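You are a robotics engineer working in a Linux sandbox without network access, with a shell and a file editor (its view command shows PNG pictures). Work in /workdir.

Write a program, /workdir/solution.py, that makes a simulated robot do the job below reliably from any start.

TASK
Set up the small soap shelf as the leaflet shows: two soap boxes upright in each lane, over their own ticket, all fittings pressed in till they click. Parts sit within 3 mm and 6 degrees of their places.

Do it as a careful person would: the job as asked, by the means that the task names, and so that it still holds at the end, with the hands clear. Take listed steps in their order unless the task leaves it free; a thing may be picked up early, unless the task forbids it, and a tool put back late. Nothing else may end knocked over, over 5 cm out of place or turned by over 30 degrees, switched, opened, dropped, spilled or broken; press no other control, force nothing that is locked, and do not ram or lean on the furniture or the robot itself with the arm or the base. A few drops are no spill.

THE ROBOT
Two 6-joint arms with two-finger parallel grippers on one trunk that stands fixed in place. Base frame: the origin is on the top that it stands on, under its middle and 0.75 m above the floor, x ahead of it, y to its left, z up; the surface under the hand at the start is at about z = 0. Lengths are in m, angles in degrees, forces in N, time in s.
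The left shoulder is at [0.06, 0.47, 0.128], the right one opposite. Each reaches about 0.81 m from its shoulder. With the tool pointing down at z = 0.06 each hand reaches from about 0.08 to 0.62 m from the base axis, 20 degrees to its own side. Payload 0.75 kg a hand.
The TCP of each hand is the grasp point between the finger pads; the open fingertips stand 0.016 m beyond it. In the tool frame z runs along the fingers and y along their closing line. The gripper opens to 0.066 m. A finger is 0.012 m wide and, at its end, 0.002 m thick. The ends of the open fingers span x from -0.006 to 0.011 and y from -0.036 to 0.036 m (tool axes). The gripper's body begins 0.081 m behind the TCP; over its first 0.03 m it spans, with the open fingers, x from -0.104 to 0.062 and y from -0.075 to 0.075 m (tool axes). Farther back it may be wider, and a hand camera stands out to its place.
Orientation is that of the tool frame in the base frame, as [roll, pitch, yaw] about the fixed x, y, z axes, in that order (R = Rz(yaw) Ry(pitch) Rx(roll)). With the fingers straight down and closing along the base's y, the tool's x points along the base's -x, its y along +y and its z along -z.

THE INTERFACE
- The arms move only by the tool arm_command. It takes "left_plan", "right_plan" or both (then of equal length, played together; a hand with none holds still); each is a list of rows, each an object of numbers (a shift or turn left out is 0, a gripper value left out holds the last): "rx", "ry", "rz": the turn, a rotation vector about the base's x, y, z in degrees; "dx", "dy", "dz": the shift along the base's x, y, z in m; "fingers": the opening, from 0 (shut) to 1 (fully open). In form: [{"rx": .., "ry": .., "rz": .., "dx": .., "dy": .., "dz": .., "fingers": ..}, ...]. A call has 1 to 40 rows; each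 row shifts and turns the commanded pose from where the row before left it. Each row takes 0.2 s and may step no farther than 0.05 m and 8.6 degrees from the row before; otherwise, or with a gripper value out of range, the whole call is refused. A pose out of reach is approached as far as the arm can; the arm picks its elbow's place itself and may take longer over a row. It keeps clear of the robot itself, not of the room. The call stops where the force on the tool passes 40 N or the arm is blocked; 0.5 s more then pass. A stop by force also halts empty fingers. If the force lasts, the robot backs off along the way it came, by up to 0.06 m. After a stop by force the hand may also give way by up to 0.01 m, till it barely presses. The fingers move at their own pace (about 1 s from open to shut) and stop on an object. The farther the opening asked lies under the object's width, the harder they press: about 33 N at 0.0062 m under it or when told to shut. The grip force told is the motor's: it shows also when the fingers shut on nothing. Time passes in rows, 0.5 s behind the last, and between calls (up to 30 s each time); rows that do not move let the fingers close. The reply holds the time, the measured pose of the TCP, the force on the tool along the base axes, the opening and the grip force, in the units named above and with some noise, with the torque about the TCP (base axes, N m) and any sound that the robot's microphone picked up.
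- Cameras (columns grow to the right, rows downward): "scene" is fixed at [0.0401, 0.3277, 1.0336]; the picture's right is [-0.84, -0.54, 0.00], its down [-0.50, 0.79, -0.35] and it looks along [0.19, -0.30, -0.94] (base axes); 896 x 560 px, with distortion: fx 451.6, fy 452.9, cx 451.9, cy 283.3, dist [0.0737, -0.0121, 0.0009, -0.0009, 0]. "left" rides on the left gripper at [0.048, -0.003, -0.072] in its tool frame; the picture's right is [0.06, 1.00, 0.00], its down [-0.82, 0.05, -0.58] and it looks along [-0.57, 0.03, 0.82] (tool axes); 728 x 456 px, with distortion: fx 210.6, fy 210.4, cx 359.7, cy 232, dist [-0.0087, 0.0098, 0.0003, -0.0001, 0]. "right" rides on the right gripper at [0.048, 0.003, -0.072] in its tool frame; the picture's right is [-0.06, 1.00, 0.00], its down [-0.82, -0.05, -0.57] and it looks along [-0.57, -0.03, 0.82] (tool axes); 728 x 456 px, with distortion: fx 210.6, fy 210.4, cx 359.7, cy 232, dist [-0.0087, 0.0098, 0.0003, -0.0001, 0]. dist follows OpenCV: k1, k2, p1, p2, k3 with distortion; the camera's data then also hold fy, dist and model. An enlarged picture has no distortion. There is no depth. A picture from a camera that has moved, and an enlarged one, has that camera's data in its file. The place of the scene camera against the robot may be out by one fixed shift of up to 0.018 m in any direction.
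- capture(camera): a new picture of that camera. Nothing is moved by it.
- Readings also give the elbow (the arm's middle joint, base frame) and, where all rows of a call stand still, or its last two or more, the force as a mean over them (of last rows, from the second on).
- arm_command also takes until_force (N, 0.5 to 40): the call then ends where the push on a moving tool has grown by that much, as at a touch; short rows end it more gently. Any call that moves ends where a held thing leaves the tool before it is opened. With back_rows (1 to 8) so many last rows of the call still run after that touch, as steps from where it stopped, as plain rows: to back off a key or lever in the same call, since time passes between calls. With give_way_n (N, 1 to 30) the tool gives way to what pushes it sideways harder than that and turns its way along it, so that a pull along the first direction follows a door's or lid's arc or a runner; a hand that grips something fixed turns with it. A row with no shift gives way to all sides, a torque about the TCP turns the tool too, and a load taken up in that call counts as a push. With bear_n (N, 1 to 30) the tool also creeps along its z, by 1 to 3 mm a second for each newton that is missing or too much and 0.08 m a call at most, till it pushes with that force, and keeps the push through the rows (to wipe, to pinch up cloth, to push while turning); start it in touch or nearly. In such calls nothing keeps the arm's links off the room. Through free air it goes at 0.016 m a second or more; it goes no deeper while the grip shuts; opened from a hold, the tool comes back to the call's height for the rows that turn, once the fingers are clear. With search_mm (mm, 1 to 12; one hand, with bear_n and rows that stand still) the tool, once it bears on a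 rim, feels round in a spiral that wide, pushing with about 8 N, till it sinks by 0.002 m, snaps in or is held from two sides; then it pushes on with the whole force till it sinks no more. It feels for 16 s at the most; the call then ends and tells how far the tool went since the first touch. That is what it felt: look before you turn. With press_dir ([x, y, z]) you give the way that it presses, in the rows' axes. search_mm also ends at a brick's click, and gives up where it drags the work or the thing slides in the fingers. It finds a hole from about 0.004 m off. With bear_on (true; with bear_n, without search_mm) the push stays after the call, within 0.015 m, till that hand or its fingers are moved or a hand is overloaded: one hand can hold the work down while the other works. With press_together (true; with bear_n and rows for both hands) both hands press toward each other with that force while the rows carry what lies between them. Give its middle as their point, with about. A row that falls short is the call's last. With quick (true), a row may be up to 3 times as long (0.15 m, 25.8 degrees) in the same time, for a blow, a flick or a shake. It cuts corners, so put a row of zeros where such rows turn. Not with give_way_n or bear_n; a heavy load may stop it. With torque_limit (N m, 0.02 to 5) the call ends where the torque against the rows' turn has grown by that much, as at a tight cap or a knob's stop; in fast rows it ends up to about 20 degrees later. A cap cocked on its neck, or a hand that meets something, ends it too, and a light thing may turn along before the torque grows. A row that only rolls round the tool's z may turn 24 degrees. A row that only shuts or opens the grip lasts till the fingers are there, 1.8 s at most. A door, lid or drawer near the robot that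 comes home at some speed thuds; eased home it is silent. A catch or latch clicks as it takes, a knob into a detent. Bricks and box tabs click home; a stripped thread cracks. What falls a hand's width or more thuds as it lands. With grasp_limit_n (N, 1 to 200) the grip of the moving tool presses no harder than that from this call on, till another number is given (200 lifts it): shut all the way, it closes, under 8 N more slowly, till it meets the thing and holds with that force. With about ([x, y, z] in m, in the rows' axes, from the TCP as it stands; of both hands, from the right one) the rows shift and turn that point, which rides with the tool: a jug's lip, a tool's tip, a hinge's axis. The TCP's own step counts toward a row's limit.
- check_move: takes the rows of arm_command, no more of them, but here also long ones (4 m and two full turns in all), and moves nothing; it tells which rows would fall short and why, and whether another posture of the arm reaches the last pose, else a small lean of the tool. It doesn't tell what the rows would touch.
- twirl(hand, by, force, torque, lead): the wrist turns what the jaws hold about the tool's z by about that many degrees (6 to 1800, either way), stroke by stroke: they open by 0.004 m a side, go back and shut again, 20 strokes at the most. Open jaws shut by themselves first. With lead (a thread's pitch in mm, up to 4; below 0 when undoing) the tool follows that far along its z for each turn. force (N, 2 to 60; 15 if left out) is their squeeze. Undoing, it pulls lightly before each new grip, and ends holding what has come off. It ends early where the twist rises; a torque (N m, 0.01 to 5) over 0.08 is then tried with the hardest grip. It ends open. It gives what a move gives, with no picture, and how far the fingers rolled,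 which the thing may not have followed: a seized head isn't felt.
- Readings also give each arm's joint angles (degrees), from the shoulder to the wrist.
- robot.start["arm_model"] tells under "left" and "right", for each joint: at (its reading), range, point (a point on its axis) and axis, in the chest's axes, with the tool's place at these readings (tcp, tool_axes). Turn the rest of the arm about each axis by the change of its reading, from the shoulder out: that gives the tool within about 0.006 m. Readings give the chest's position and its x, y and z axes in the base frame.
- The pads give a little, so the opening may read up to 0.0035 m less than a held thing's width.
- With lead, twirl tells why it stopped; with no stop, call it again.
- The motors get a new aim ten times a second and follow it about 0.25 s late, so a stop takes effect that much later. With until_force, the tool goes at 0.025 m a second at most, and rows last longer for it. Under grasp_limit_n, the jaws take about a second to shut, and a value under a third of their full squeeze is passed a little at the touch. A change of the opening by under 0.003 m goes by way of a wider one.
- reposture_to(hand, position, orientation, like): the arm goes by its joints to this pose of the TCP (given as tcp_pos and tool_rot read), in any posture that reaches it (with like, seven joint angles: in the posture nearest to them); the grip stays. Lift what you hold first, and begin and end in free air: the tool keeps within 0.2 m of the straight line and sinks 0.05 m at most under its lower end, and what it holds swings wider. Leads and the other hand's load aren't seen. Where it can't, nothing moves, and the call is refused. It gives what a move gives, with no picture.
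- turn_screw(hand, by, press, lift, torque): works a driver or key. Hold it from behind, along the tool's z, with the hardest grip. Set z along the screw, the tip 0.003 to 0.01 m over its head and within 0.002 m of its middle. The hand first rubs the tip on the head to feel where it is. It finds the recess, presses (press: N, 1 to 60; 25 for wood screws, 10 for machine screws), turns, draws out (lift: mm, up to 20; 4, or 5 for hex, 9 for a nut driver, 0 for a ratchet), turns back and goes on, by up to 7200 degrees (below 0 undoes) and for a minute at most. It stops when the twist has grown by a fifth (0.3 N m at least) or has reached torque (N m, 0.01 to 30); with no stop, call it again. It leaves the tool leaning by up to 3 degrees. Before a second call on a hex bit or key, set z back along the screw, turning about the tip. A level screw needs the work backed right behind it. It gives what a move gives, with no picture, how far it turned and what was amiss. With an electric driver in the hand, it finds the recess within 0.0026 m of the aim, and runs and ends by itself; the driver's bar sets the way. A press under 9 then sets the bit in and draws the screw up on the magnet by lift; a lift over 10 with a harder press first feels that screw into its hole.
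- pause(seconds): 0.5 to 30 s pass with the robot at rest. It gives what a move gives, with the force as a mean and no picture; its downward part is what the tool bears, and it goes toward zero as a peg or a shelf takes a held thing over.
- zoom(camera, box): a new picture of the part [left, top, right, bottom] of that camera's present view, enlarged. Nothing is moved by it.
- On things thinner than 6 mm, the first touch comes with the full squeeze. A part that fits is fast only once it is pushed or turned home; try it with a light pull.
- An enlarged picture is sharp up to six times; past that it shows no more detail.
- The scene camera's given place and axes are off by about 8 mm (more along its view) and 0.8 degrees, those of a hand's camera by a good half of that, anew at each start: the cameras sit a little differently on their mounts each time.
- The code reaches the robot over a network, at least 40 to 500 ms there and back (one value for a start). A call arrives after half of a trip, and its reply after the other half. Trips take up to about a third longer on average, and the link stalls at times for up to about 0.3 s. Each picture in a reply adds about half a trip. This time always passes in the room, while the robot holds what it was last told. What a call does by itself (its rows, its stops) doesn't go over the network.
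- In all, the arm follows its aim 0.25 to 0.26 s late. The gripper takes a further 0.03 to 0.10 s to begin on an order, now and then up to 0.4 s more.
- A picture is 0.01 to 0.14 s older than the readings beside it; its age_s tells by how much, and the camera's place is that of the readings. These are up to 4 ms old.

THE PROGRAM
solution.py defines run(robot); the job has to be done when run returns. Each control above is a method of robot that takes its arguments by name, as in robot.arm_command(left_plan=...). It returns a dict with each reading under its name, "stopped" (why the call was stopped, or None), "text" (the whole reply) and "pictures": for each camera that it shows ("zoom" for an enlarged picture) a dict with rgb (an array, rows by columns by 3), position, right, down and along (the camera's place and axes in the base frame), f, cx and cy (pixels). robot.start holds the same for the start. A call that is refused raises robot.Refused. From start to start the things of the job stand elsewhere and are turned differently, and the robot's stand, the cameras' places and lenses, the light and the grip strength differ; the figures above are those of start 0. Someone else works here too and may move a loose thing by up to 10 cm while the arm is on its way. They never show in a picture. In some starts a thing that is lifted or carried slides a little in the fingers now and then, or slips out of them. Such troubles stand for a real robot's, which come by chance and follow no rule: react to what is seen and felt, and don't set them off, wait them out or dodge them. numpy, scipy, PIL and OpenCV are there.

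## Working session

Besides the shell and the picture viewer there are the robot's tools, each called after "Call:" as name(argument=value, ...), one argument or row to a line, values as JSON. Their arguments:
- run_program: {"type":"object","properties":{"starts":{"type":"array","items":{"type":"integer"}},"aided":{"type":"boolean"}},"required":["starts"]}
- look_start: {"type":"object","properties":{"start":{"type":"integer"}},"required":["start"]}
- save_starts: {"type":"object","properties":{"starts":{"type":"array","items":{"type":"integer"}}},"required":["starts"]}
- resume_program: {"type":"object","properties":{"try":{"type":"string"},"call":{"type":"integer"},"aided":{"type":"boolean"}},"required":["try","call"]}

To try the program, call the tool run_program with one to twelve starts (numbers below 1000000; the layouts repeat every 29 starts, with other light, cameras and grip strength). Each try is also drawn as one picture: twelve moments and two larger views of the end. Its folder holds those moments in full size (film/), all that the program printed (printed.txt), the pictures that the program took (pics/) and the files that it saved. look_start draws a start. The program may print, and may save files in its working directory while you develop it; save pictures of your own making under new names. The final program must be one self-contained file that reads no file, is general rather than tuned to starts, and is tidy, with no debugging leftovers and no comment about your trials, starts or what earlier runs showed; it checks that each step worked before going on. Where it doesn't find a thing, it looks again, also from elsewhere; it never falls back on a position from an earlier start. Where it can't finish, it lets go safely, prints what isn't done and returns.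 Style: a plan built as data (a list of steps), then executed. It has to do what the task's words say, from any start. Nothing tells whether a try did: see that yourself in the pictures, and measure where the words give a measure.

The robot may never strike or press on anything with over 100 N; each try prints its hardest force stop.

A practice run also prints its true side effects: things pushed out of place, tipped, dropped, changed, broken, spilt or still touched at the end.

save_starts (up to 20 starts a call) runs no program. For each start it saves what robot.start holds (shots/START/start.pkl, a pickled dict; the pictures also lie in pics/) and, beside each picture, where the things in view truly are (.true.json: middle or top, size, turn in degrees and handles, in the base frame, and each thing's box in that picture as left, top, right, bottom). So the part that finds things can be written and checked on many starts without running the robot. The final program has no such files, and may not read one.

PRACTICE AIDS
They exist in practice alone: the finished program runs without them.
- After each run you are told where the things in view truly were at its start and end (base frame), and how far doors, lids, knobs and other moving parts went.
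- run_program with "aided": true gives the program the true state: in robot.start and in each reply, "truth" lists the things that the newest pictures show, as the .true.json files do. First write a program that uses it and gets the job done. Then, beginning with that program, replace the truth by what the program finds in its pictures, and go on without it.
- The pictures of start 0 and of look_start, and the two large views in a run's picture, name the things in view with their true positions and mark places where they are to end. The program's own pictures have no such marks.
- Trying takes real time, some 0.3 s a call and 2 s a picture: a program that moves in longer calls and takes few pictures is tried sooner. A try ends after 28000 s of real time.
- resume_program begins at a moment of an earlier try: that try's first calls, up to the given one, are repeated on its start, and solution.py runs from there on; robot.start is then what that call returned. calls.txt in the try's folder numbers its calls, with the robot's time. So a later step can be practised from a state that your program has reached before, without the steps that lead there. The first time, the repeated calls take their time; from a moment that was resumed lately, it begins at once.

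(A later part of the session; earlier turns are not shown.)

```bash
cd /workdir; cat src/c_vision.py src/e_base.py
```

```text
# ---------------------------------------------------------------- pictures

TABLE = (-0.15, -0.09)
HUES = {"blue": (137, 28, 0.08), "lavender": (65, 28, 0.15), "red": (-2, 20, 0.2),
        "orange": (-51, 14, 0.2), "yellow": (-78, 5, 0.28), "olive": (-100, 10, 0.18)}


class View:
    """A picture without distortion, with the pose of the camera that took it."""

    def __init__(self, picture, balance=(1, 1, 1)):
        rgb = np.ascontiguousarray(picture["rgb"])
        self.focal = np.array([picture["f"], picture.get("fy", picture["f"])], float)
        self.centre = np.array([picture["cx"], picture["cy"]], float) - 0.5
        if "dist" in picture:
            lens = np.c_[np.diag(np.r_[self.focal, 1])[:, :2], np.r_[self.centre, 1]]
            rgb = cv2.undistort(rgb, lens, np.array(picture["dist"], float))
        self.rgb = cv2.GaussianBlur(rgb.astype(np.float32), (0, 0), 0.6) * np.float32(balance)
        self.size = np.array(rgb.shape[1::-1])
        axes = np.array([picture[k] for k in ("right", "down", "along")], float).T
        self.pose = pose(picture["position"], Rotation.from_matrix(axes).as_matrix())
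        self.blind = self.empty = rgb.max(2) == 0
        self.maps, self.masks = {}, {}

    def pixels(self, points):
        """Where points given in the camera's frame show."""
        return points[..., :2] / np.maximum(points[..., 2:], 0.005) * self.focal + self.centre

    def project(self, points):
        return self.pixels(apply(inverse(self.pose), points))

    def rays(self, pixels):
        xy = (np.asarray(pixels, float) - self.centre) / self.focal
        return np.concatenate([xy, np.ones(xy.shape[:-1] + (1,))], -1) @ self.pose[:3, :3].T

    def ground(self, pixels, height=0.0):
        """The points at some height that show at these pixels."""
        rays = self.rays(pixels)
        return self.pose[:3, 3] + rays * (height - self.pose[2, 3]) / np.minimum(rays[..., 2:], -0.02)

    def sees(self, pixels):
        inside = ((pixels > 2) & (pixels < self.size - 3)).all(-1)
        return inside & ~pick_pixels(self.blind, pixels)

    def paint(self, bodies, corner=(0, 0), size=None, scale=1.0):
        """The silhouette of some placed shapes, as a mask of the picture or of a window in it."""
        mask = np.zeros((self.size if size is None else size)[::-1], np.uint8)
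        for shape, placed in bodies:
            to_camera = inverse(self.pose) @ placed
            for solid in shape.solids:
                corners = ahead(apply(to_camera, solid.corners))
                if len(corners):
                    spots = (self.pixels(corners) + 0.5 - corner) * scale - 0.5
                    cv2.fillConvexPoly(mask, cv2.convexHull(np.int32(spots * 16)), 1, shift=4)
        return mask

    def map(self, colour):
        if colour not in self.maps:
            self.maps[colour] = likeness(self.rgb, colour)
        return self.maps[colour]

    def mask(self, colour):
        if colour not in self.masks:
            self.masks[colour] = coloured(self.rgb, colour)
        return self.masks[colour] & ~self.blind


def ahead(corners, near=0.01):
    """The corners of a convex solid, cut off just in front of the camera."""
    front, back = corners[corners[:, 2] > near], corners[corners[:, 2] <= near]
    if not len(back):
        return front
    share = (front[:, None, 2:] - near) / (front[:, None, 2:] - back[:, 2:])
    return np.vstack([front, (front[:, None] + (back - front[:, None]) * share).reshape(-1, 3)])


def pick_pixels(image, pixels):
    at = np.clip(np.rint(pixels), 0, np.array(image.shape[1::-1]) - 1).astype(int)
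    return image[at[..., 1], at[..., 0]]


def sample(image, pixels):
    return cv2.remap(image, pixels.astype(np.float32), None, cv2.INTER_LINEAR,
                     borderMode=cv2.BORDER_REPLICATE)


def chroma(rgb):
    """Red and blue against green, which shade leaves alone."""
    level = np.log(rgb + np.float32(4))
    return level[..., 0] - level[..., 1], level[..., 2] - level[..., 1]


def white_balance(rgb):
    """Gains that give the table, which fills much of the picture, its own colour."""
    red, blue = chroma(rgb.astype(np.float32))
    table = (rgb[..., 1] > 50) & (abs(red + 0.22) < 0.16) & (abs(blue + 0.12) < 0.16)
    if table.mean() < 0.03:
        return np.ones(3)
    return np.exp([TABLE[0] - np.median(red[table]), 0, TABLE[1] - np.median(blue[table])])


def likeness(rgb, colour):
    """A map that is higher on things of this colour than on what lies round them."""
    level = np.log(rgb.sum(2) + 15)
    if colour == "bright":
        return level * 1.2
    red, blue = chroma(rgb)
    if colour == "white":
        return level * 1.2 + np.clip(red + 0.5 * blue, -0.3, 0) * 4
    hue, half, least = HUES[colour]
    turned = (red + 0.07 + 1j * (blue + 0.05)) * np.complex64(np.exp(-1j * hue * DEG))
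    strong = np.clip(turned.real / least - 1, 0, 1)
    aside = np.abs(turned.imag) - turned.real * np.float32(np.tan(half * DEG))
    return strong * np.clip(1 - aside / 0.05, 0, 1) * np.clip((rgb.max(2) - 18) / 15, 0, 1)


def coloured(rgb, colour):
    """The pixels that have this colour."""
    if colour in HUES:
        return likeness(rgb, colour) > 0.4
    red, blue = chroma(rgb)
    if colour == "table":
        return (red < -0.075) & (red > -0.33) & (abs(blue - 0.6 * red) < 0.075)
    return (abs(red) < 0.07) & (abs(blue + 0.07) < 0.075) & (rgb[..., 1] > 75)


def grown(mask, pixels):
    return cv2.dilate(np.uint8(mask), np.ones((2 * pixels + 1,) * 2, np.uint8)) > 0


# ---------------------------------------------------------------- fitting shapes to edges

@dataclass
class Fit:
    pose: np.ndarray          # of the thing, in the frame of the view's pose
    support: float            # share of its visible outline that was found
    count: int                # outline points found
    weight: np.ndarray        # information about a twist in the thing's own frame


def outline_in(view, traces, placed, hiders):
    """The visible outline: points and outward directions in the thing's frame, and their colours.

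    Other things hide it where they stand in front, or behind it in its own colour."""
    eye = apply(inverse(placed), view.pose[:3, 3])
    found = [(point, out, np.full(len(point), colour)) for point, out, colour in traces(eye)]
    point, out, colour = (np.concatenate(column) for column in zip(*found))
    world = apply(placed, point)
    keep = view.sees(view.project(world)) & (np.linalg.norm(point - eye, axis=1) > 55 * MM)
    for other in hiders:
        back = inverse(other.pose)
        origin = apply(back, view.pose[:3, 3])
        rays = apply(back, world[keep]) - origin
        begins = other.kind.shape.entry(origin, rays, 0.7 * MM)
        keep[keep] = np.where(colour[keep] == other.kind.colour, np.isinf(begins),
                              begins > 1 - 1.5 * MM / np.linalg.norm(rays, axis=1))
    return point[keep], out[keep], colour[keep]


def image_normals(view, to_camera, point, out):
    """Pixels of outline points, the edge's unit normal there and pixels per metre along it."""
    at = apply(to_camera, point)
    plane = unit(np.cross(at, np.cross(out @ to_camera[:3, :3].T, at)))
    normal = unit(plane[:, :2] / view.focal)
    return view.pixels(at), normal, view.focal[0] / np.maximum(at[:, 2], 0.01)


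def find_edges(view, pixels, normal, colours, reach):
    """How far along each normal the colour falls off, and whether it clearly does."""
    steps = np.arange(-reach - 2.5, reach + 2.6, 0.5)
    line = pixels[:, None] + normal[:, None] * steps[:, None]
    side = normal[:, None, ::-1] * [1, -1]
    fall = np.zeros((len(pixels), len(steps) - 4))
    for colour in set(colours):
        rows = colours == colour
        values = sum(sample(view.map(colour), line[rows] + k * side[rows]) for k in (-1, 0, 1)) / 3
        fall[rows] = values[:, :-4] - values[:, 4:]
    rgb = sum(sample(view.rgb, line + k * side) for k in (-1, 0, 1))
    contrast = np.linalg.norm(rgb[:, :-4] - rgb[:, 4:], axis=2)
    steps = steps[2:-2]
    peak = (fall >= np.roll(fall, 1, 1)) & (fall >= np.roll(fall, -1, 1)) & (np.abs(steps) <= reach)
    merit = peak * np.minimum(fall, 0.5) * (1 - 0.6 * (steps / (reach + 1.5)) ** 2)
    merit *= view.sees(line[:, 2:-2])
    best = merit.argmax(1)
    rows = np.arange(len(best))
    clear = merit[rows, best] > 0.07
    near = np.abs(np.arange(len(steps)) - best[:, None]) <= 2
    best = np.clip((contrast * near * (fall > 0)).argmax(1), 1, len(steps) - 2)
    left, mid, right = (contrast[rows, best + k] for k in (-1, 0, 1))
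    nudge = np.clip(0.5 * (left - right) / np.minimum(left - 2 * mid + right, -1e-6), -0.5, 0.5)
    return steps[best] + 0.5 * nudge, clear


def pixel_rates(view, to_camera, point, normal):
    """How far each point moves along its normal (pixels) for a twist in the thing's frame."""
    at = apply(to_camera, point)
    scaled = normal * view.focal / at[:, 2:]
    rate = np.c_[scaled, -(scaled * at[:, :2]).sum(1) / at[:, 2]] @ to_camera[:3, :3]
    return np.c_[rate, np.cross(point, rate)]


def spread(shift, turn, frame=None, about=(0, 0, 0)):
    """Information for these deviations along and about the axes of frame, turning about a point."""
    sigma = np.r_[np.broadcast_to(shift, 3), np.broadcast_to(turn, 3)]
    axes = np.eye(3) if frame is None else frame
    change = np.kron(np.eye(2), axes)
    change[:3, 3:] = axes @ np.cross(np.eye(3), about).T
    return change.T @ np.diag(sigma ** -2.0) @ change


def edges_in(view, traces, placed, hiders, reach, swell):
    """Outline points, the edges that a picture has near them, and what is known of those."""
    point, out, colours = outline_in(view, traces, placed, hiders)
    if len(point) >= 12:
        pixels, normal, scale = image_normals(view, inverse(view.pose) @ placed, point, out)
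        reach = float(np.ceil(np.clip(reach * MM * np.median(scale), 2, 40)))
        offset, clear = find_edges(view, pixels + normal * swell, normal, colours, reach)
        return view, point, pixels + normal * (offset[:, None] + swell), normal, clear, reach, scale


def fit_edges(views, traces, start, prior, hiders=(), reaches=(3, 2, 1.2, 0.8)):
    """Refine a pose so that the outline meets the pictures' edges; reaches are in mm.

    Blur and shade make a thing look a little larger or smaller all round, which is fitted too."""
    placed, swell = start, 0.0
    prior = np.pad(prior, (0, 1)) + np.diag([0] * 6 + [0.5 ** -2])
    for far in reaches:
        found = [edges for view in views if (edges := edges_in(view, traces, placed, hiders, far, swell))]
        if not found:
            return Fit(start, 0.0, 0, np.zeros((6, 6)))
        for width in (1.5, 1.0, 0.7, 0.6):
            weight, pull, met = 0, prior @ np.r_[to_twist(inverse(placed) @ start), -swell], []
            for view, point, edge, normal, clear, reach, scale in found:
                to_camera = inverse(view.pose) @ placed
                error = ((edge - view.pixels(apply(to_camera, point))) * normal).sum(1) - swell
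                trust = clear * np.maximum(1 - (error / (width * reach + 0.3)) ** 2, 0) ** 2 / (1 + 0.5 * reach) ** 2
                rates = np.c_[pixel_rates(view, to_camera, point, normal), np.ones(len(point))]
                weight, pull = weight + (rates.T * trust) @ rates, pull + (rates.T * trust) @ error
                met += list(clear & (np.abs(error) < np.maximum(1.0, 0.4 * MM * scale)))
            change = np.linalg.solve(weight + prior, pull)
            placed, swell = placed @ from_twist(change[:6]), swell + change[6]
    return Fit(placed, np.mean(met), sum(met), weight[:6, :6])


def slide_to_edges(views, traces, start, hiders=(), reach=20 * MM, turn=6 * DEG, step=1.5 * MM):
    """The level shift and turn of a pose that best lays its outline on the pictures' edges."""
    probes = []
    for view in views:
        point, out, colours = outline_in(view, traces, start, hiders)
        every = len(point) * len(views) // 300 + 1
        for colour in set(colours[::every]):
            own = np.flatnonzero(colours[::every] == colour) * every
            _, normal, scale = image_normals(view, inverse(view.pose) @ start, point[own], out[own])
            probes.append((view, view.map(colour), apply(start, point[own]),
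                           normal * np.maximum(1.5, 0.7 * step * scale)[:, None]))
    if not probes:
        return start
    points = np.vstack([probe[2] for probe in probes])
    pivot = points.mean(0)
    arm = np.linalg.norm(points - pivot, axis=1).max()
    steps = np.arange(-round(reach / step), round(reach / step) + 1) * step
    grid = np.array([(x, y, 0) for x in steps for y in steps if np.hypot(x, y) <= reach * 1.01])
    best = (-np.inf, start)
    for angle in np.linspace(-turn, turn, 2 * int(np.ceil(turn * arm / step / 1.5)) + 1):
        turned = pose(pivot, rot_z(angle)) @ pose(-pivot)
        score, shifts = np.zeros(len(grid)), grid @ rot_z(yaw_of(start) + angle).T
        for view, levels, world, across in probes:
            at = view.project(apply(turned, world)[None] + shifts[:, None])
            fall = sample(levels, at - across) - sample(levels, at + across)
            score += (np.clip(fall, -0.6, 0.6) * view.sees(at)).sum(1)
        k = score.argmax()
        if score[k] > best[0]:
            best = (score[k], pose(shifts[k]) @ turned @ start)
    return best[1]
# ---------------------------------------------------------------- the base, and calibration by it

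def locate_base(view, guess, reach, slots=SLOTS, hiders=()):
    """Fit the base in one picture, starting from a guess that may be off by reach."""
    traces = base_traces(slots)
    if reach > 4 * MM:
        guess = slide_to_edges([view], traces, guess, hiders, reach, min(reach * 4, 8 * DEG),
                               max(reach / 12, 1.5 * MM))
    reaches = (8, 6, 4, 3, 2, 1.2, 0.8) if reach > 15 * MM else (3, 2, 1.2, 0.8)
    eye = apply(inverse(guess), view.pose[:3, 3])
    return fit_edges([view], traces, guess, spread(reach / 2, reach * 2, about=eye), hiders, reaches)


def search_base(views):
    """The empty base's pose, by matching its pattern to the pictures as seen from above."""
    cell = 4 * MM
    grid = np.stack(np.meshgrid(np.arange(-0.12, 0.76, cell), np.arange(-0.6, 0.6, cell), [DECK * MM],
                                indexing="ij"), -1)[:, :, 0]
    u, v = np.abs(np.mgrid[-47:48, -47:48] * cell / MM)
    pattern = np.float32((u < 164) & (v < 94)) - 2 * ((u < 152) & (v < 82))
    u, v = np.mgrid[-47:48, -47:48] * cell / MM
    for middle_u, middle_v, wide, long in SLOTS:
        pattern[(abs(u - middle_u) < wide / 2) & (abs(v - middle_v) < long / 2)] = 1.5
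    pattern = np.float32(pattern - pattern.sum() / np.count_nonzero(pattern) * (pattern != 0))
    turned = {yaw: cv2.warpAffine(pattern, cv2.getRotationMatrix2D((47, 47), yaw, 1), (95, 95))
              for yaw in range(0, 360, 5)}
    matches = []
    for view in views:
        pixels = view.project(grid)
        level = sample(view.map("bright"), pixels)
        seen = view.sees(pixels) & (np.linalg.norm(grid - view.pose[:3, 3], axis=-1) < 0.5)
        around = cv2.blur(level * seen, (15, 15)) / (cv2.blur(np.float32(seen), (15, 15)) + 1e-3)
        relief = np.float32(np.clip((level - around) * 4, -1, 1) * seen)
        scores = {yaw: cv2.filter2D(relief, -1, kernel) for yaw, kernel in turned.items()}
        yaw = max(scores, key=lambda angle: scores[angle].max())
        x, y, _ = grid.reshape(-1, 3)[scores[yaw].argmax()]
        matches.append((scores[yaw].max(), view, flat(x, y, yaw * DEG)))
    fits = [locate_base(view, guess @ flat(0, 0, turn), 24 * MM)
            for _, view, guess in sorted(matches, key=lambda m: -m[0])[:3] for turn in (0, np.pi)]
    best = max(fits, key=lambda fit: fit.count * fit.support ** 3)
    if best.support < 0.7:
        raise Trouble("the base is not to be seen")
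    return flat(*best.pose[:2, 3], yaw_of(best.pose))


def calibrate(arms, base, sightings):
    """Set the arms' joint offsets and camera mounts so that all sightings of the base agree.

    A sighting is a picture, the base's pose in its camera and a weight. Returns the base's pose."""
    scale = np.r_[np.tile([3 * DEG] * 6 + [3 * MM] * 3 + [0.5 * DEG] * 3, 2), 0.1, 0.1, 0.5]

    def misses(values):
        values = values * scale
        for arm, own in zip(arms, values[:24].reshape(2, 12)):
            arm.offsets, arm.mount = own[:6], arm.given_mount @ from_twist(own[6:])
        placed = base @ flat(*values[24:])
        return np.array([weight @ to_twist(inverse(
            view.arm.forward(view.read + view.arm.offsets) @ view.arm.mount @ seen) @ placed)
            for view, seen, weight in sightings]), placed

    def residuals(values):
        miss = misses(values)[0]
        return np.r_[(miss / (1 + (miss ** 2).sum(1, keepdims=True) / 30) ** 0.25).ravel(), values]

    return misses(least_squares(residuals, np.zeros(27), max_nfev=25).x)[1]


def sighting(view, fit):
    eye = apply(inverse(fit.pose), view.pose[:3, 3])
    doubt = (np.linalg.inv(fit.weight / 4 + spread(0.1, 1.0))
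             + np.linalg.inv(spread(0.7 * MM, 0.15 * DEG, about=eye)))
    return view, inverse(view.pose) @ fit.pose, np.linalg.cholesky(np.linalg.inv(doubt)).T
```

```bash
cd /workdir; cat src/f_find.py; cat dev/t47.py dev/t55.py dev/t53.py dev/t14.py dev/fin.py
```

```text
# ---------------------------------------------------------------- finding loose parts

SURE = 0.86                 # a score that leaves no doubt


def nearest_views(views, point, count=8):
    """The pictures that show a point from nearest."""
    near = sorted((view for view in views if view.sees(view.project(point))),
                  key=lambda view: np.linalg.norm(view.pose[:3, 3] - point))
    return [view for view in near[:count] if np.linalg.norm(view.pose[:3, 3] - point) < 0.55]


def blobs(view, colour, fixed, things, on_table=True):
    """Patches of a colour that nothing known explains, each with how promising it is."""
    unknown = ~grown(view.paint([thing.body for thing in things] + fixed * (colour == "white")), 3)
    patch = cv2.morphologyEx(np.uint8(view.mask(colour) & unknown), cv2.MORPH_CLOSE, np.ones((3, 3)))
    count, labels, stats, centres = cv2.connectedComponentsWithStats(patch)
    for k in np.flatnonzero(stats[1:, 4] > 25) + 1:
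        at = view.ground(centres[k], 0.02)
        far = np.linalg.norm(at - view.pose[:3, 3])
        pixel = far / view.focal[0] * view.rays(centres[k]).dot(view.rays(centres[k])) ** -0.75
        free = all(shape.distance(apply(inverse(placed), at + (0, 0, 0.01))) > 0 for shape, placed in fixed)
        if free and far < 0.5 and 1e-4 < stats[k, 4] * pixel ** 2 < 0.012:
            blob = labels == k
            round_it = view.mask("table")[grown(blob, 5) & ~grown(blob, 2)].mean()
            if round_it > 0.15 or not on_table:
                yield round_it - 2 * far, view, blob, centres[k]


def guesses(view, blob, centre, kinds, floor=0.0, count=4):
    """The things, resting at some height, whose silhouettes fit a blob best."""
    x, y, wide, high = cv2.boundingRect(np.uint8(blob))
    half = int(0.9 * max(wide, high)) + 6
    corner, scale = np.int32(centre) - half, 32 / half
    window = np.array([[scale, 0, 0], [0, scale, 0]]) - np.c_[np.zeros((2, 2)), (corner - 0.5) * scale + 0.5]
    own, table = (cv2.warpAffine(np.float32(m), window, (64, 64)) for m in (blob, view.mask("table")))
    found = []
    for kind in kinds:
        for rest in kind.rests:
            middle = apply(rest, kind.shape.middle) + (0, 0, floor)
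            at = view.ground(centre, middle[2])
            options = []
            for yaw in np.arange(0, 180 if kind.two_faced and rest is kind.rests[0] else 360, 12) * DEG:
                placed = flat(*at[:2], yaw, floor) @ pose(middle * (-1, -1, 0)) @ rest
                shade = np.float32(view.paint([(kind.shape, placed)], corner, (64, 64), scale))
                hit, miss = (cv2.matchTemplate(np.pad(m, 10), shade, cv2.TM_CCORR) for m in (own, table))
                overlap = hit / (own.sum() + 0.7 * miss + 0.3 * (shade.sum() - hit))
                row, column = np.unravel_index(overlap.argmax(), overlap.shape)
                moved = view.ground(centre + (np.array([column, row]) - 10) / scale, middle[2]) - at
                options.append((overlap.max(), Thing(kind, shifted(placed, moved))))
            values = np.array([value for value, _ in options])
            peaks = (values >= np.roll(values, 1)) & (values >= np.roll(values, -1))
            found += [(value + 0.08 * (rest is kind.rests[0]), thing)
                      for (value, thing), peak in zip(options, peaks) if peak and value > 0.45]
    return [thing for _, thing in sorted(found, key=lambda item: -item[0])[:count]]


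def agreement(views, thing, others, unseen=0.0):
    """How well the pictures bear a thing out, from 0 to 1; near to unseen where others hide it."""
    near = [other.body for other in others if np.linalg.norm(other.middle - thing.middle) < 0.2]
    scores, weights = [], []
    for view in views:
        pixels = view.project(apply(thing.pose, thing.kind.shape.corners))
        low, high = np.clip(np.int32([pixels.min(0) - 12, pixels.max(0) + 12]), 0, view.size)
        if (high - low).min() < 4:
            continue
        window = np.s_[low[1]:high[1], low[0]:high[0]]
        far = np.linalg.norm(thing.middle - view.pose[:3, 3])
        shown = ~view.blind[window] & ~grown(view.paint(near, low, high - low), 1)
        shade = view.paint([thing.body], low, high - low) > 0
        step = int(np.clip(MM * view.focal[0] / far, 1, 3))
        inside, ring = shade & shown, grown(shade, 4 * step) & ~grown(shade, step) & shown
        if inside.sum() > 20 and ring.any():
            own, table = view.mask(thing.kind.colour)[window], view.mask("table")[window]
            hit, miss = own[inside].mean(), table[inside].mean()
            scores.append(hit / (0.3 + 0.7 * (hit + miss)) * (1 - 0.8 * own[ring].mean()))
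            weights.append(inside.sum() / shade.sum() / far)
    return (np.dot(scores, weights) + 0.5 * unseen) / (sum(weights) + 0.5)


def best_guess(views, patch, kinds, things):
    """The thing that explains a blob best in all the pictures, and its score."""
    best = (0.0, None)
    for thing in guesses(*patch, kinds):
        near = nearest_views(views, thing.middle)
        if agreement(near, thing, things) > 0.2:
            for reach, turn, step in ((21, 12, 3), (9, 3, 1.5)):
                thing.pose = slide_to_edges(near, thing.kind.traces, thing.pose, (),
                                            reach * MM, turn * DEG, step * MM)
            score = agreement(near, thing, things) + 0.03 * thing.upright
            best = max(best, (score, thing), key=lambda item: item[0])
    return best


def wanting(things):
    return [kind for kind in KINDS if sum(thing.kind is kind for thing in things) < kind.count]


def find_things(views, fixed, others, least=0.65):
    """The parts that the pictures show besides the others, each with its score."""
    found, doubtful = {}, {}

    def keep(thing, score):
        if all(gap(thing.body, body) > -5 * MM for body in fixed + [t.body for t in [*others, *found]]):
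            found[thing] = score

    for colour in dict.fromkeys(kind.colour for kind in KINDS):
        patches = [patch for view in views for patch in blobs(view, colour, fixed, others)]
        tried = np.zeros((0, 3))
        for _, view, blob, centre in sorted(patches, key=lambda patch: -patch[0]):
            things, at = [*others, *found], view.ground(centre, 0.02)
            if (grown(view.paint([thing.body for thing in things]), 3)[blob].mean() > 0.5
                    or (np.linalg.norm(tried - at, axis=1) < 0.05).sum() > 3):
                continue
            score, thing = best_guess(views, (view, blob, centre),
                                      [kind for kind in KINDS if kind.colour == colour], things)
            if score > SURE:
                keep(thing, score)
            else:
                tried = np.vstack([tried, at])
                if score > least:
                    doubtful[thing] = score
    for thing in sorted(doubtful, key=doubtful.get, reverse=True):
        things = [*others, *found]
        if thing.kind in wanting(things) and agreement(nearest_views(views, thing.middle), thing, things) > least:
            keep(thing, doubtful[thing])
    return found


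# ---------------------------------------------------------------- finding a part that has moved or fallen

def tumbled(views, eye, guess, things):
    """Poses like a guess for a thing that may lean on others or lie on top of them, with their scores."""
    kind, middle, ray = guess.kind, guess.kind.shape.middle, guess.middle - eye
    start = max((Thing(kind, shifted(guess.pose, ray * up / ray[2])) for up in np.arange(-0.01, 0.05, 0.01)),
                key=lambda thing: agreement(views, thing, things))
    if agreement(views, start, things) < 0.3:
        return
    hiders = [thing for thing in things if np.linalg.norm(thing.middle - start.middle) < 0.15]
    for tilt in [(0, 0), *arc((0, 0), 30 * DEG, 0, 270, 4)]:
        axis = np.r_[tilt, 0] @ start.pose[:3, :3]
        tilted = start.pose @ pose(middle) @ from_twist(np.r_[0, 0, 0, axis]) @ pose(-middle)
        fit = fit_edges(views, kind.traces, tilted, spread(20 * MM, 30 * DEG, about=middle), hiders,
                        (14, 14, 10, 7, 5, 3, 2, 1.5))
        thing = Thing(kind, fit.pose)
        yield (agreement(views, thing, things) + fit.support) / 2, thing


def settled(thing):
    """The same thing at rest on the table, if it very nearly is."""
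    shape = thing.kind.shape
    for rest in shape.rests:
        up = thing.pose[:3, :3] @ rest[2, :3]
        placed = pose(thing.middle) @ from_twist(np.r_[0, 0, 0, np.cross(up, (0, 0, 1))])
        placed = placed @ pose(rotation=thing.pose[:3, :3]) @ pose(-shape.middle)
        lowest = apply(placed, shape.corners)[:, 2].min()
        if up[2] > math.cos(6 * DEG) and abs(lowest) < 5 * MM:
            return Thing(thing.kind, raised(placed, -lowest))
    return thing


def right_way_up(views, box):
    """A box turned as its label tells, whose upper half bears the bold name; none if in doubt."""
    across, heights = np.meshgrid(np.arange(-16, 17, 2), np.arange(5, 47.1, 0.5))
    evidence = 1.6 * box.pose[2, 2]
    for view in views:
        facing = unit(apply(inverse(box.pose), view.pose[:3, 3]) - box.kind.shape.middle)[1]
        pixels = view.project(apply(box.pose, np.dstack([across, 0 * across + 15 * np.sign(facing), heights]) * MM))
        if abs(facing) > 0.25 and view.sees(pixels).all():
            pale = sample(view.rgb, pixels).min(2).mean(1)
            blank = cv2.morphologyEx(pale[None], cv2.MORPH_CLOSE, np.ones((1, 21)))[0]
            above = heights[:, 0] - heights[np.convolve(blank, np.ones(51), "same").argmax(), 0]
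            evidence += (blank - pale) @ (np.clip(above / 3, -1, 1) * (abs(above) < 11)) / (blank.max() + 1)
    if abs(evidence) > 1.4:
        return box if evidence > 0 else Thing(box.kind, box.pose @ pose(2 * box.kind.shape.middle, rot_y(np.pi)))


def find_fallen(views, fixed, others, kind):
    """A part of some kind that the pictures show besides the others, however it lies; none if in doubt."""
    best, tried = (0.66, None), np.zeros((0, 3))
    patches = [patch for view in views for patch in blobs(view, kind.colour, fixed, others, on_table=False)]
    for _, view, blob, centre in sorted(patches, key=lambda patch: -patch[0]):
        at = view.ground(centre, 0.02)
        if best[0] < 0.82 and len(tried) < 12 and (np.linalg.norm(tried - at, axis=1) < 0.05).sum() < 3:
            tried = np.vstack([tried, at])
            on_base = gap((kind.shape, pose(at)), fixed[-1]) < 0
            for guess in guesses(view, blob, centre, [kind], 0.04 * on_base):
                for score, thing in tumbled(nearest_views(views, guess.middle), view.pose[:3, 3], guess, others):
                    DEV.tumbled(thing, score)
                    if score > best[0] and all(gap(thing.body, other.body) > -5 * MM for other in others):
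                        best = (score, settled(thing))
    return best[1]


def find_changes(views, fixed, others):
    """The parts that have been moved or have fallen. Boxes are apt to end up leaning on something."""
    found = [thing for thing, score in find_things(views, fixed, others).items()
             if score > SURE or thing.kind not in BOXES.values()]
    for kind in wanting(others + found):
        found += filter(None, [find_fallen(views, fixed, others + found, kind)])
    return list(filter(None, (right_way_up(views, thing) if thing.kind in BOXES.values() else thing
                              for thing in found)))
import glob,re,sys,numpy as np
np.set_printoptions(precision=1,suppress=True,linewidth=200)
by={}
for f in sorted(g for p in sys.argv[1:] for g in glob.glob(p+'/log.txt')):
    step=None; seq=[]; snap=None
    for l in list(open(f))+['#']:
        if l.startswith('#') or l.startswith('  held') or 'TROUBLE' in l:
            if seq and step and 'box' not in step:
                k=next((i for i,s in enumerate(seq) if s[3]>6.5),len(seq))
                if snap is not None and snap<len(seq): by.setdefault(step,[]).append(seq[snap][:3])
                s=seq[k:(snap+1 if snap is not None else None)]
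                if sum(x[2]>5 for x in s)>=2 or snap is None: print(f[8:-8],step[:22],'OK ' if snap is not None else 'FAIL',' '.join('(%.1f %.1f) %.1f/%.0fN'%tuple(x) for x in s))
            seq=[]; snap=None; on=False
            if m:=re.match(r'#.* the (.*?) mm on the base \w+ (\w+)',l): step=m[1] if m[2]=='final' else None
        if l.startswith('  base'): on=True
        elif ': snap' in l and snap is None: snap=len(seq)
        elif (m:=re.match(r'\s+at \[(.*?)\] \[.*?\] F \[(.*?)\]',l)) and on and 'released' not in l: seq.append([*map(float,m[1].split()),float(m[2].split()[2])])
for k,v in by.items(): print(k,len(v),np.median(v,0),np.std(v,0))
from w import *
# follow calls: miss and force, by parsing logs; pick stage and way stage apart from press
import re
R=[]
for f in sorted(glob.glob('../runs/01[789]_*/log.txt')+glob.glob('../runs/03*/log.txt')):
    stage=None; seq=[]
    for l in list(open(f))+['#']:
        m=re.match(r'\s+at \[(.*?)\] \[.*?\] F \[(.*?)\]',l)
        if m and 'released' not in l: seq.append([*map(float,m[1].split()),*map(float,m[2].split())]); continue
        if '>>' in l: continue
        if seq:
            if stage=='pick': R+=[(f,head,'pick',i,*s) for i,s in enumerate(seq)]
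            else:
                n=3 if 'box' in head and 'final' in head else 2; w=1.3 if 'final' in head else 3
                for i,s in enumerate(seq):
                    R.append((f,head,'put',i,*s))
                    if np.hypot(*s[:2])<w and abs(s[2])<w+.8: n-=1
                    if n==0: break
        seq=[]
        if l.startswith('#'): head=l[:70]+(' final' if 'final' in l else '')
        stage='pick' if l.startswith('  seen') else 'put'
A=np.array([r[4:] for r in R]); print(len(A),np.percentile(A[:,2],[.1,1,50,99,99.9]),np.percentile(A[:,5],[.1,1,50,99,99.9]))
for r in R:
    if (r[6]>2.5 and r[9]>4.5) or r[9]>7 or r[6]>5: print(r[0][8:-8],r[1][:62],*r[2:])
from t39 import *
import sys
def reclutter(run,n,st=81):
    job=state(run+f'/state{st}.pkl',n); W=job.world; P=pic_of(run); V=views_of(run,job,lambda k:0<k<=P[max(c for c in P if c<=st)]); W.measure_clutter(V); return job,P
if __name__=='__main__':
    run='../runs/030_start11'; job,P=reclutter(run,11); W=job.world
    a=cmap(W); V=views_of(run,job,lambda k:k>P[max(c for c in P if c<351)]); W.carve(V[1:5]); b=cmap(W); W.carve(V); c=cmap(W)
    cv2.imwrite('m.png',np.hstack([x[:,200:] for x in(a,b,c)]))
from w import *
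import sys,time
from t11 import world_of
def sim(W,arms,tag):
    out=[]; t00=time.process_time()
    def do(m):
        T0=m.thing.pose@m.hold.tool; ld=(m.thing.kind.shape,inverse(m.hold.tool)); note=''
        try:
            h=(m.hold.grip.width,m.thing,inverse(m.hold.tool)); a,b=climb(W,m.arm,m.take[0],*h),climb(W,m.arm,m.way[0]@m.hold.tool,*h); route(W,m.arm,a[-1],b[-1],*h)
        except Trouble as e: note=' ROUTE '+str(e)
        s=f'{m.thing.kind.name}:{m.arm.side[0]}{slant(m.take[-1])}/{slant(m.way[-1]@m.hold.tool)}{"" if m.step else " RELAY"+f1(m.thing.middle[:2]/MM)+f1(m.way[-1][:2,3]/MM)}{note}'
        m.thing.pose=m.way[-1]
        if m.step: m.thing.fitted=True; m.thing.pose=W.base@m.step.seat
        return s
    for k in range(5):
        m=early_move(W,arms)
        if not m: break
        out.append('EARLY '+do(m))
    for step in PLAN:
        for k in range(5):
            t0=time.process_time()
            try: m=next_move(W,arms,step)
            except Trouble as e: out.append(f'FAIL {step}'); break
            dt=time.process_time()-t0; s=do(m)
            if not m.step or 'ROUTE' in s or dt>8: out.append(s+f' {dt:.0f}s')
            if m.step: break
    print(tag,f'{time.process_time()-t00:.0f}s',out,flush=True)
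if __name__=='__main__':
    for x in sys.argv[1:]:
        if x.isdigit():
            run=f'/workdir/runs/010_start{x}'; arms,base,views=load(run,int(x)); sim(world_of(run,base),arms,x)
        else:
            job=state(x,int(x.split('start')[1].split('/')[0])); sim(job.world,job.arms,x)
from rec1 import *
from devtools import f1
def final(run):
    "last known true place of each thing against its seat"
    seats={}; base=None
    for n,k,kw,r,aims,dt in recs(run+'/rec.pkl'):
        T=r.get('truth') or []
        T=T['things'] if isinstance(T,dict) else T
        for t in T:
            if 'base' in t['name']: base=flat(*t['centre'][:2],t['yaw']*DEG)
        if base is None: continue
        for t in T:
            p=apply(inverse(base),t['centre'])/MM
            c=[(np.linalg.norm(p-s.place-s.kind.shape.middle/MM),i) for i,s in enumerate(PLAN) if s.kind.name.split()[-1] in t['name'] and (s.kind.colour not in LANES or s.kind.colour in t['name'])]
            if c and min(c)[0]<14:
                i=min(c)[1]; seats[i]=(n,p-PLAN[i].place-PLAN[i].kind.shape.middle/MM,(t['yaw']-yaw_of(base)/DEG+90)%(180 if PLAN[i].kind.two_faced else 360)-90,t['tilt'])
    return seats
if __name__=='__main__':
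  for run in sys.argv[1:]:
    S=final(run); print(run[-12:],'boxes',' '.join(f1(S[i][1])+'%.0f'%S[i][2] for i in range(7,13) if i in S),'| odd',[(i,n,f1(d),round(y),t) for i,(n,d,y,t) in S.items() if not 7<=i<13 and (np.abs(d).max()>1.4 or abs(y)>2 or t>2)],'unseen',[i for i in range(19) if i not in S])
```

```bash
cd /workdir/dev; python3 t55.py | cut -c1-170 | tail -80
```

```text
017_start4 #2 call 101 t=248 the divider at -42, 14 mm on the base left f put 3 -0.2 -0.3 -0.9 2.4 3.8 10.5
017_start4 #4 call 144 t=320 the divider at 126, 14 mm on the base left f put 3 -0.3 -0.9 -1.0 6.3 6.1 15.5
017_start4 #8 call 226 t=485 the front fence at 84, -36 mm on the base le put 4 1.1 -0.8 -1.2 5.0 0.8 10.9
017_start4 #8 call 226 t=485 the front fence at 84, -36 mm on the base le put 5 1.6 -0.4 -2.0 9.2 4.6 13.0
017_start4 #22 call 523 t=918 the back stop at 84, 44.4 mm on the base ri put 3 -1.4 0.0 -0.8 -3.8 5.5 12.1
018_start5 #21 call 515 t=794 the lavender ticket at -84, -64.7 mm on the pick 2 -0.0 0.8 5.6 -2.1 -2.5 0.6
018_start5 #21 call 515 t=794 the lavender ticket at -84, -64.7 mm on the pick 4 1.4 1.5 7.1 -9.6 -9.0 -0.8
018_start6 #20 call 453 t=946 the back stop at 0, 44.4 mm on the base lef put 9 -0.4 -3.1 -2.2 8.4 6.7 12.8
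018_start7 #25 call 543 t=1130 the back stop at 84, 44.4 mm on the base l put 2 1.9 -0.2 7.0 -11.3 -2.3 -2.4
018_start7 #25 call 543 t=1130 the back stop at 84, 44.4 mm on the base l put 6 0.4 0.9 6.3 12.6 1.0 3.1
019_start16 #3 call 121 t=261 the divider at 42, 14 mm on the base left fi put 3 0.5 -2.0 -2.6 6.8 0.4 7.5
019_start16 #8 call 213 t=424 the front fence at 84, -36 mm on the base le put 6 0.8 -0.4 7.0 0.7 1.9 14.6
019_start16 #11 call 275 t=533 the olive box at 0, -18.6 mm on the base ri put 6 -0.7 -0.2 3.3 -1.8 1.0 7.4
019_start16 #11 call 275 t=533 the olive box at 0, -18.6 mm on the base ri put 7 -0.5 -0.3 3.2 -7.1 4.5 14.3
019_start16 #11 call 275 t=533 the olive box at 0, -18.6 mm on the base ri put 8 -0.6 -0.4 3.2 0.3 -1.8 13.7
019_start16 #11 call 275 t=533 the olive box at 0, -18.6 mm on the base ri put 9 -0.4 -0.3 3.3 -1.7 1.7 6.3
019_start17 #9 call 226 t=454 the front fence at 84, -36 mm on the base le put 0 -1.3 0.7 6.4 7.6 5.7 0.2
019_start17 #9 call 226 t=454 the front fence at 84, -36 mm on the base le put 0 1.2 -0.2 11.0 5.7 4.0 0.1
019_start17 #9 call 226 t=454 the front fence at 84, -36 mm on the base le put 7 1.9 0.5 6.2 3.4 3.1 11.9
019_start17 #9 call 226 t=454 the front fence at 84, -36 mm on the base le put 8 0.9 0.0 3.3 5.3 3.0 12.3
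019_start17 #9 call 226 t=454 the front fence at 84, -36 mm on the base le put 9 0.4 0.0 3.1 2.1 -0.8 16.3
019_start17 #9 call 226 t=454 the front fence at 84, -36 mm on the base le put 10 -0.4 0.2 2.8 7.8 3.1 20.0
019_start17 #9 call 226 t=454 the front fence at 84, -36 mm on the base le put 11 -1.6 0.1 2.6 14.5 5.7 24.3
019_start17 #9 call 226 t=454 the front fence at 84, -36 mm on the base le put 12 -3.9 -0.2 -1.1 15.1 6.5 19.1
019_start17 #9 call 226 t=454 the front fence at 84, -36 mm on the base le put 13 -3.4 -0.2 -1.4 8.6 5.6 13.5
019_start17 #12 call 301 t=553 the olive box at 0, -18.6 mm on the base ri put 11 -0.0 -0.6 3.1 -10.4 7.1 5.8
019_start17 #12 call 301 t=553 the olive box at 0, -18.6 mm on the base ri put 12 0.5 -1.0 2.8 -8.7 6.1 5.7
019_start17 #12 call 301 t=553 the olive box at 0, -18.6 mm on the base ri put 13 0.6 -1.0 2.8 -6.3 5.5 6.5
019_start17 #25 call 578 t=980 the back stop at 84, 44.4 mm on the base ri put 5 -0.7 -0.3 5.9 -7.9 6.7 4.1
019_start17 #25 call 578 t=980 the back stop at 84, 44.4 mm on the base ri put 6 -0.2 -0.9 5.5 -5.8 6.5 2.1
019_start17 #25 call 578 t=980 the back stop at 84, 44.4 mm on the base ri put 9 1.7 -2.3 0.2 -9.0 16.3 11.5
019_start17 #27 call 619 t=1186 the olive ticket at 0, -64.7 mm on the bas put 0 -1.9 1.2 6.6 -9.7 4.5 0.5
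019_start9 #17 call 384 t=866 the orange box at 84, 13.5 mm on the base l pick 0 0.6 -1.9 6.2 -11.0 -2.3 -1.7
019_start9 #17 call 384 t=866 the orange box at 84, 13.5 mm on the base l put 9 0.4 1.1 0.2 0.5 4.7 7.5
019_start9 #25 call 534 t=822 the flag at 134, -65 mm on the base right f put 5 -2.1 0.6 5.4 9.0 -5.0 3.3
019_start9 #25 call 534 t=822 the flag at 134, -65 mm on the base right f put 6 -1.7 1.1 4.9 1.0 1.5 12.3
019_start9 #25 call 534 t=822 the flag at 134, -65 mm on the base right f put 7 -0.5 0.4 -0.4 -3.0 0.7 8.5
030_start10 #3 call 116 t=248 the divider at 42, 14 mm on the base left fi put 6 -0.3 -0.2 2.0 -1.1 0.9 7.1
030_start11 #1 call 81 t=141 the divider at -126, 14 mm on the base left f put 2 0.3 1.1 4.0 -0.5 -0.3 8.1
030_start11 #1 call 81 t=141 the divider at -126, 14 mm on the base left f put 3 -0.7 0.5 -0.7 1.6 1.9 15.5
030_start11 #10 call 243 t=495 the front fence at 84, -36 mm on the base l put 3 0.4 1.3 4.0 1.2 1.1 14.7
030_start11 #10 call 243 t=495 the front fence at 84, -36 mm on the base l put 4 -1.0 0.9 -0.2 -0.3 -0.6 11.4
030_start11 #10 call 243 t=495 the front fence at 84, -36 mm on the base l put 5 -1.1 0.8 -0.3 -3.0 -3.4 13.5
030_start11 #10 call 243 t=495 the front fence at 84, -36 mm on the base l put 6 -1.2 1.1 -0.7 -0.0 -2.4 15.8
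030_start11 #10 call 243 t=495 the front fence at 84, -36 mm on the base l put 7 -1.1 0.8 -1.3 7.7 2.6 19.0
030_start11 #10 call 243 t=495 the front fence at 84, -36 mm on the base l put 8 -0.9 0.7 -1.4 7.2 3.1 12.4
030_start11 #14 call 329 t=654 the orange box at 84, -18.6 mm on the base  put 5 0.9 -0.5 -0.3 2.2 -2.8 7.8
030_start12 #9 call 216 t=426 the lavender box at -84, -18.6 mm on the bas put 3 0.2 2.3 7.7 -1.1 0.2 10.8
030_start12 #9 call 216 t=426 the lavender box at -84, -18.6 mm on the bas put 4 -1.3 2.3 4.6 -4.4 0.8 13.2
030_start12 #9 call 216 t=426 the lavender box at -84, -18.6 mm on the bas put 5 -3.2 2.4 -0.2 -10.0 1.3 10.9
030_start12 #9 call 216 t=426 the lavender box at -84, -18.6 mm on the bas put 6 -2.7 2.6 -0.6 -11.5 -3.1 8.7
030_start12 #9 call 216 t=426 the lavender box at -84, -18.6 mm on the bas put 7 -2.9 4.0 5.9 -8.5 2.3 18.3
030_start12 #9 call 216 t=426 the lavender box at -84, -18.6 mm on the bas put 8 -2.6 3.8 5.5 -9.7 1.5 19.6
030_start12 #9 call 216 t=426 the lavender box at -84, -18.6 mm on the bas put 9 -2.3 3.5 5.0 -11.5 1.6 22.2
030_start12 #9 call 216 t=426 the lavender box at -84, -18.6 mm on the bas put 10 -1.9 3.3 4.6 -17.5 -2.0 21.8
030_start12 #9 call 216 t=426 the lavender box at -84, -18.6 mm on the bas put 1 -0.7 -0.5 5.3 0.0 -0.2 8.5
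030_start12 #9 call 216 t=426 the lavender box at -84, -18.6 mm on the bas put 2 -1.7 0.3 2.8 -3.0 -3.0 9.2
030_start12 #9 call 216 t=426 the lavender box at -84, -18.6 mm on the bas put 3 -1.8 0.4 2.2 -3.3 -2.6 10.7
030_start12 #9 call 216 t=426 the lavender box at -84, -18.6 mm on the bas put 4 -2.1 0.5 0.8 -4.5 -2.6 10.3
030_start12 #9 call 216 t=426 the lavender box at -84, -18.6 mm on the bas put 5 -2.1 3.9 5.6 -4.6 0.9 22.8
030_start12 #9 call 216 t=426 the lavender box at -84, -18.6 mm on the bas put 6 -1.8 4.1 5.3 -4.9 1.3 22.7
030_start12 #9 call 216 t=426 the lavender box at -84, -18.6 mm on the bas put 7 -1.6 4.5 5.2 -4.2 4.2 26.6
030_start12 #9 call 216 t=426 the lavender box at -84, -18.6 mm on the bas put 8 -1.3 4.4 4.8 -4.9 3.5 28.2
030_start12 #9 call 216 t=426 the lavender box at -84, -18.6 mm on the bas put 1 1.5 -0.2 5.5 4.9 -0.0 21.1
030_start12 #9 call 216 t=426 the lavender box at -84, -18.6 mm on the bas put 2 2.2 0.5 4.5 7.4 0.8 27.8
030_start12 #9 call 216 t=426 the lavender box at -84, -18.6 mm on the bas put 3 2.7 0.9 3.8 7.9 3.1 29.2
030_start12 #9 call 216 t=426 the lavender box at -84, -18.6 mm on the bas put 4 -1.2 0.3 -5.4 6.2 2.8 23.7
030_start12 #9 call 216 t=426 the lavender box at -84, -18.6 mm on the bas put 5 -1.3 0.1 -5.4 5.0 3.1 26.0
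030_start12 #9 call 216 t=426 the lavender box at -84, -18.6 mm on the bas put 6 -1.4 0.1 -5.4 2.7 1.5 25.4
030_start12 #14 call 347 t=538 the lavender box at -84, 13.5 mm on the bas put 3 -0.0 0.5 0.7 1.3 2.7 9.0
030_start12 #22 call 551 t=944 the lavender ticket at -84, -64.7 mm on the put 1 1.2 0.4 3.5 0.9 -0.6 11.0
030_start12 #22 call 551 t=944 the lavender ticket at -84, -64.7 mm on the put 2 1.4 0.6 3.1 1.4 1.2 15.1
030_start12 #22 call 551 t=944 the lavender ticket at -84, -64.7 mm on the put 3 1.4 0.7 2.4 2.0 0.8 18.0
030_start12 #22 call 551 t=944 the lavender ticket at -84, -64.7 mm on the put 4 1.4 0.6 2.5 1.8 1.4 16.0
030_start12 #22 call 551 t=944 the lavender ticket at -84, -64.7 mm on the put 5 1.9 1.4 11.1 -1.7 -2.6 30.8
030_start13 #3 call 117 t=254 the divider at 42, 14 mm on the base left fi put 0 0.7 -0.4 6.3 10.2 4.7 0.1
030_start13 #3 call 117 t=254 the divider at 42, 14 mm on the base left fi put 5 1.8 1.5 5.1 -4.2 -1.9 -2.5
030_start13 #3 call 117 t=254 the divider at 42, 14 mm on the base left fi put 0 0.9 -0.1 5.4 8.3 4.2 0.8
030_start13 #19 call 473 t=727 the back stop at 84, 44.4 mm on the base ri put 9 0.3 -0.4 4.8 -3.8 2.7 6.0
030_start13 #19 call 473 t=727 the back stop at 84, 44.4 mm on the base ri put 12 0.9 -1.2 0.0 -7.2 6.1 7.2
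```

```bash
cd /workdir/dev; python3 t47.py '../runs/01[789]_*' '../runs/030_*' | cut -c1-260
```

```text
017_start1 divider at -126, 14 OK  (1.8 1.9) 6.0/11N (1.6 1.9) 5.8/20N (-0.6 -0.4) -1.1/12N
017_start1 olive ticket at 0, -64 FAIL (-1.4 0.1) 5.2/15N
017_start1 flag at 134, -65 FAIL (-2.6 1.7) 7.7/16N (-2.4 1.5) 7.6/20N (-2.1 1.3) 7.2/22N (-1.6 1.1) 7.0/29N (-0.9 0.2) 6.5/27N (-0.6 -0.5) 5.9/29N (0.4 -1.6) 4.5/31N
017_start1 flag at 134, -65 FAIL (-1.2 1.8) 5.3/15N (-1.8 1.3) 5.3/17N (-1.6 1.0) 5.0/25N (-1.2 1.0) 4.5/27N (-0.5 0.6) 3.7/30N (-0.3 0.2) 2.5/31N
018_start5 flag at 134, -65 FAIL (-1.9 0.1) 4.8/14N (-0.6 -0.8) -0.7/12N (-0.6 -0.9) -1.0/17N (-0.6 -1.0) -1.0/20N (-0.6 -1.1) -1.2/24N (-0.5 -1.2) -1.8/26N
018_start6 flag at 134, -65 FAIL (-0.1 1.7) 6.2/16N (-0.6 1.6) 6.1/19N (-1.1 0.9) 5.8/22N (-1.2 0.6) 5.8/23N (-1.3 -0.0) 5.5/28N
018_start7 back stop at 84, 44.4 FAIL (-0.2 -4.9) 6.1/7N (-0.3 -4.9) 5.9/15N (-0.4 -4.8) 5.7/18N (-0.7 -4.6) 5.4/21N (-0.7 -4.2) 4.7/20N
019_start16 divider at -42, 14 OK  (1.8 1.6) 7.1/15N (1.4 1.4) 6.8/18N (1.0 1.1) 6.3/18N (0.0 -0.3) 0.5/19N
019_start16 divider at 42, 14 OK  (0.5 -2.0) -2.6/8N (-0.2 -0.5) -0.8/-1N (0.2 1.4) 9.2/12N (0.1 1.5) 9.1/16N (-0.0 1.2) 8.9/19N (-0.7 -0.3) 8.7/23N (-0.4 -1.8) 5.1/26N
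019_start17 front fence at 84, -36 FAIL (2.5 0.2) 6.5/9N
019_start17 orange ticket at 84, - FAIL (0.9 0.8) 6.8/15N (0.6 0.4) 6.3/18N
019_start17 flag at 134, -65 FAIL (-1.2 0.8) 7.9/18N (-1.4 1.0) 7.9/20N (-1.3 1.0) 7.9/22N (-0.9 0.6) 7.4/22N (2.0 -0.3) 5.3/26N
019_start8 lavender ticket at -84 OK  (0.5 -0.4) 9.2/16N (0.2 -0.7) 8.9/18N (-0.9 -1.4) 3.3/19N
030_start12 lavender ticket at -84 FAIL (0.5 1.8) 9.2/25N
030_start12 lavender ticket at -84 FAIL (1.8 2.0) 9.5/24N
030_start12 lavender ticket at -84 FAIL (2.6 1.1) 9.3/22N
030_start12 lavender ticket at -84 FAIL (1.3 1.8) 9.1/25N
030_start12 lavender ticket at -84 FAIL (1.2 0.4) 3.5/11N (1.4 0.6) 3.1/15N (1.4 0.7) 2.4/18N (1.4 0.6) 2.5/16N (1.9 1.4) 11.1/31N
030_start12 lavender ticket at -84 FAIL (0.3 -0.3) 8.9/23N
030_start12 lavender ticket at -84 FAIL (1.3 1.5) 11.2/28N
030_start12 lavender ticket at -84 FAIL (-0.4 1.1) 0.4/11N (0.1 1.2) 10.7/28N
030_start13 divider at 42, 14 FAIL 
030_start13 divider at 126, 14 FAIL (-0.5 0.4) 6.0/12N (-0.2 0.3) 5.4/19N
030_start13 divider at 126, 14 FAIL (-1.1 1.1) 5.8/19N
030_start13 olive ticket at 0, -64 FAIL (-0.5 0.5) 5.5/14N (-0.2 0.1) 5.1/16N
030_start13 olive ticket at 0, -64 FAIL (-0.6 -0.4) 5.2/15N
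030_start13 flag at 134, -65 FAIL (0.0 0.4) 5.8/18N
divider at -126, 14 16 [-0.3  0.  -0.4] [0.4 0.5 0.7]
divider at -42, 14 16 [-0.2 -0.3 -0.6] [0.5 0.5 0.6]
divider at 42, 14 16 [-0.2 -0.1 -0.1] [0.4 0.7 1.6]
divider at 126, 14 16 [ 0.2 -0.2 -0.1] [0.5 0.7 1.6]
front fence at -84, -36 16 [ 0.5 -0.5 -0.1] [0.7 0.4 1.4]
front fence at 0, -36 16 [ 0.6 -0.2 -0.1] [0.5 0.3 2. ]
front fence at 84, -36 16 [ 0.1 -0.4 -1.2] [1.2 0.4 1.2]
back stop at -84, 44.4 14 [-0.5 -0.1 -0.5] [0.5 0.5 0.8]
back stop at 0, 44.4 16 [-0.3 -0.1 -0.9] [0.7 0.9 0.7]
back stop at 84, 44.4 15 [ 0.8 -1.  -0.8] [1.  0.9 1. ]
lavender ticket at -84, -64.7 13 [ 0.1 -0.7 -0.3] [0.4 0.4 2.1]
olive ticket at 0, -64.7 13 [ 0.1 -0.6 -0.3] [0.4 0.5 1.1]
orange ticket at 84, -64.7 13 [ 0.2 -0.8  0. ] [0.3 0.6 0.8]
flag at 134, -65 12 [ 0.6 -0.5 -0.9] [0.7 0.7 2.1]
```

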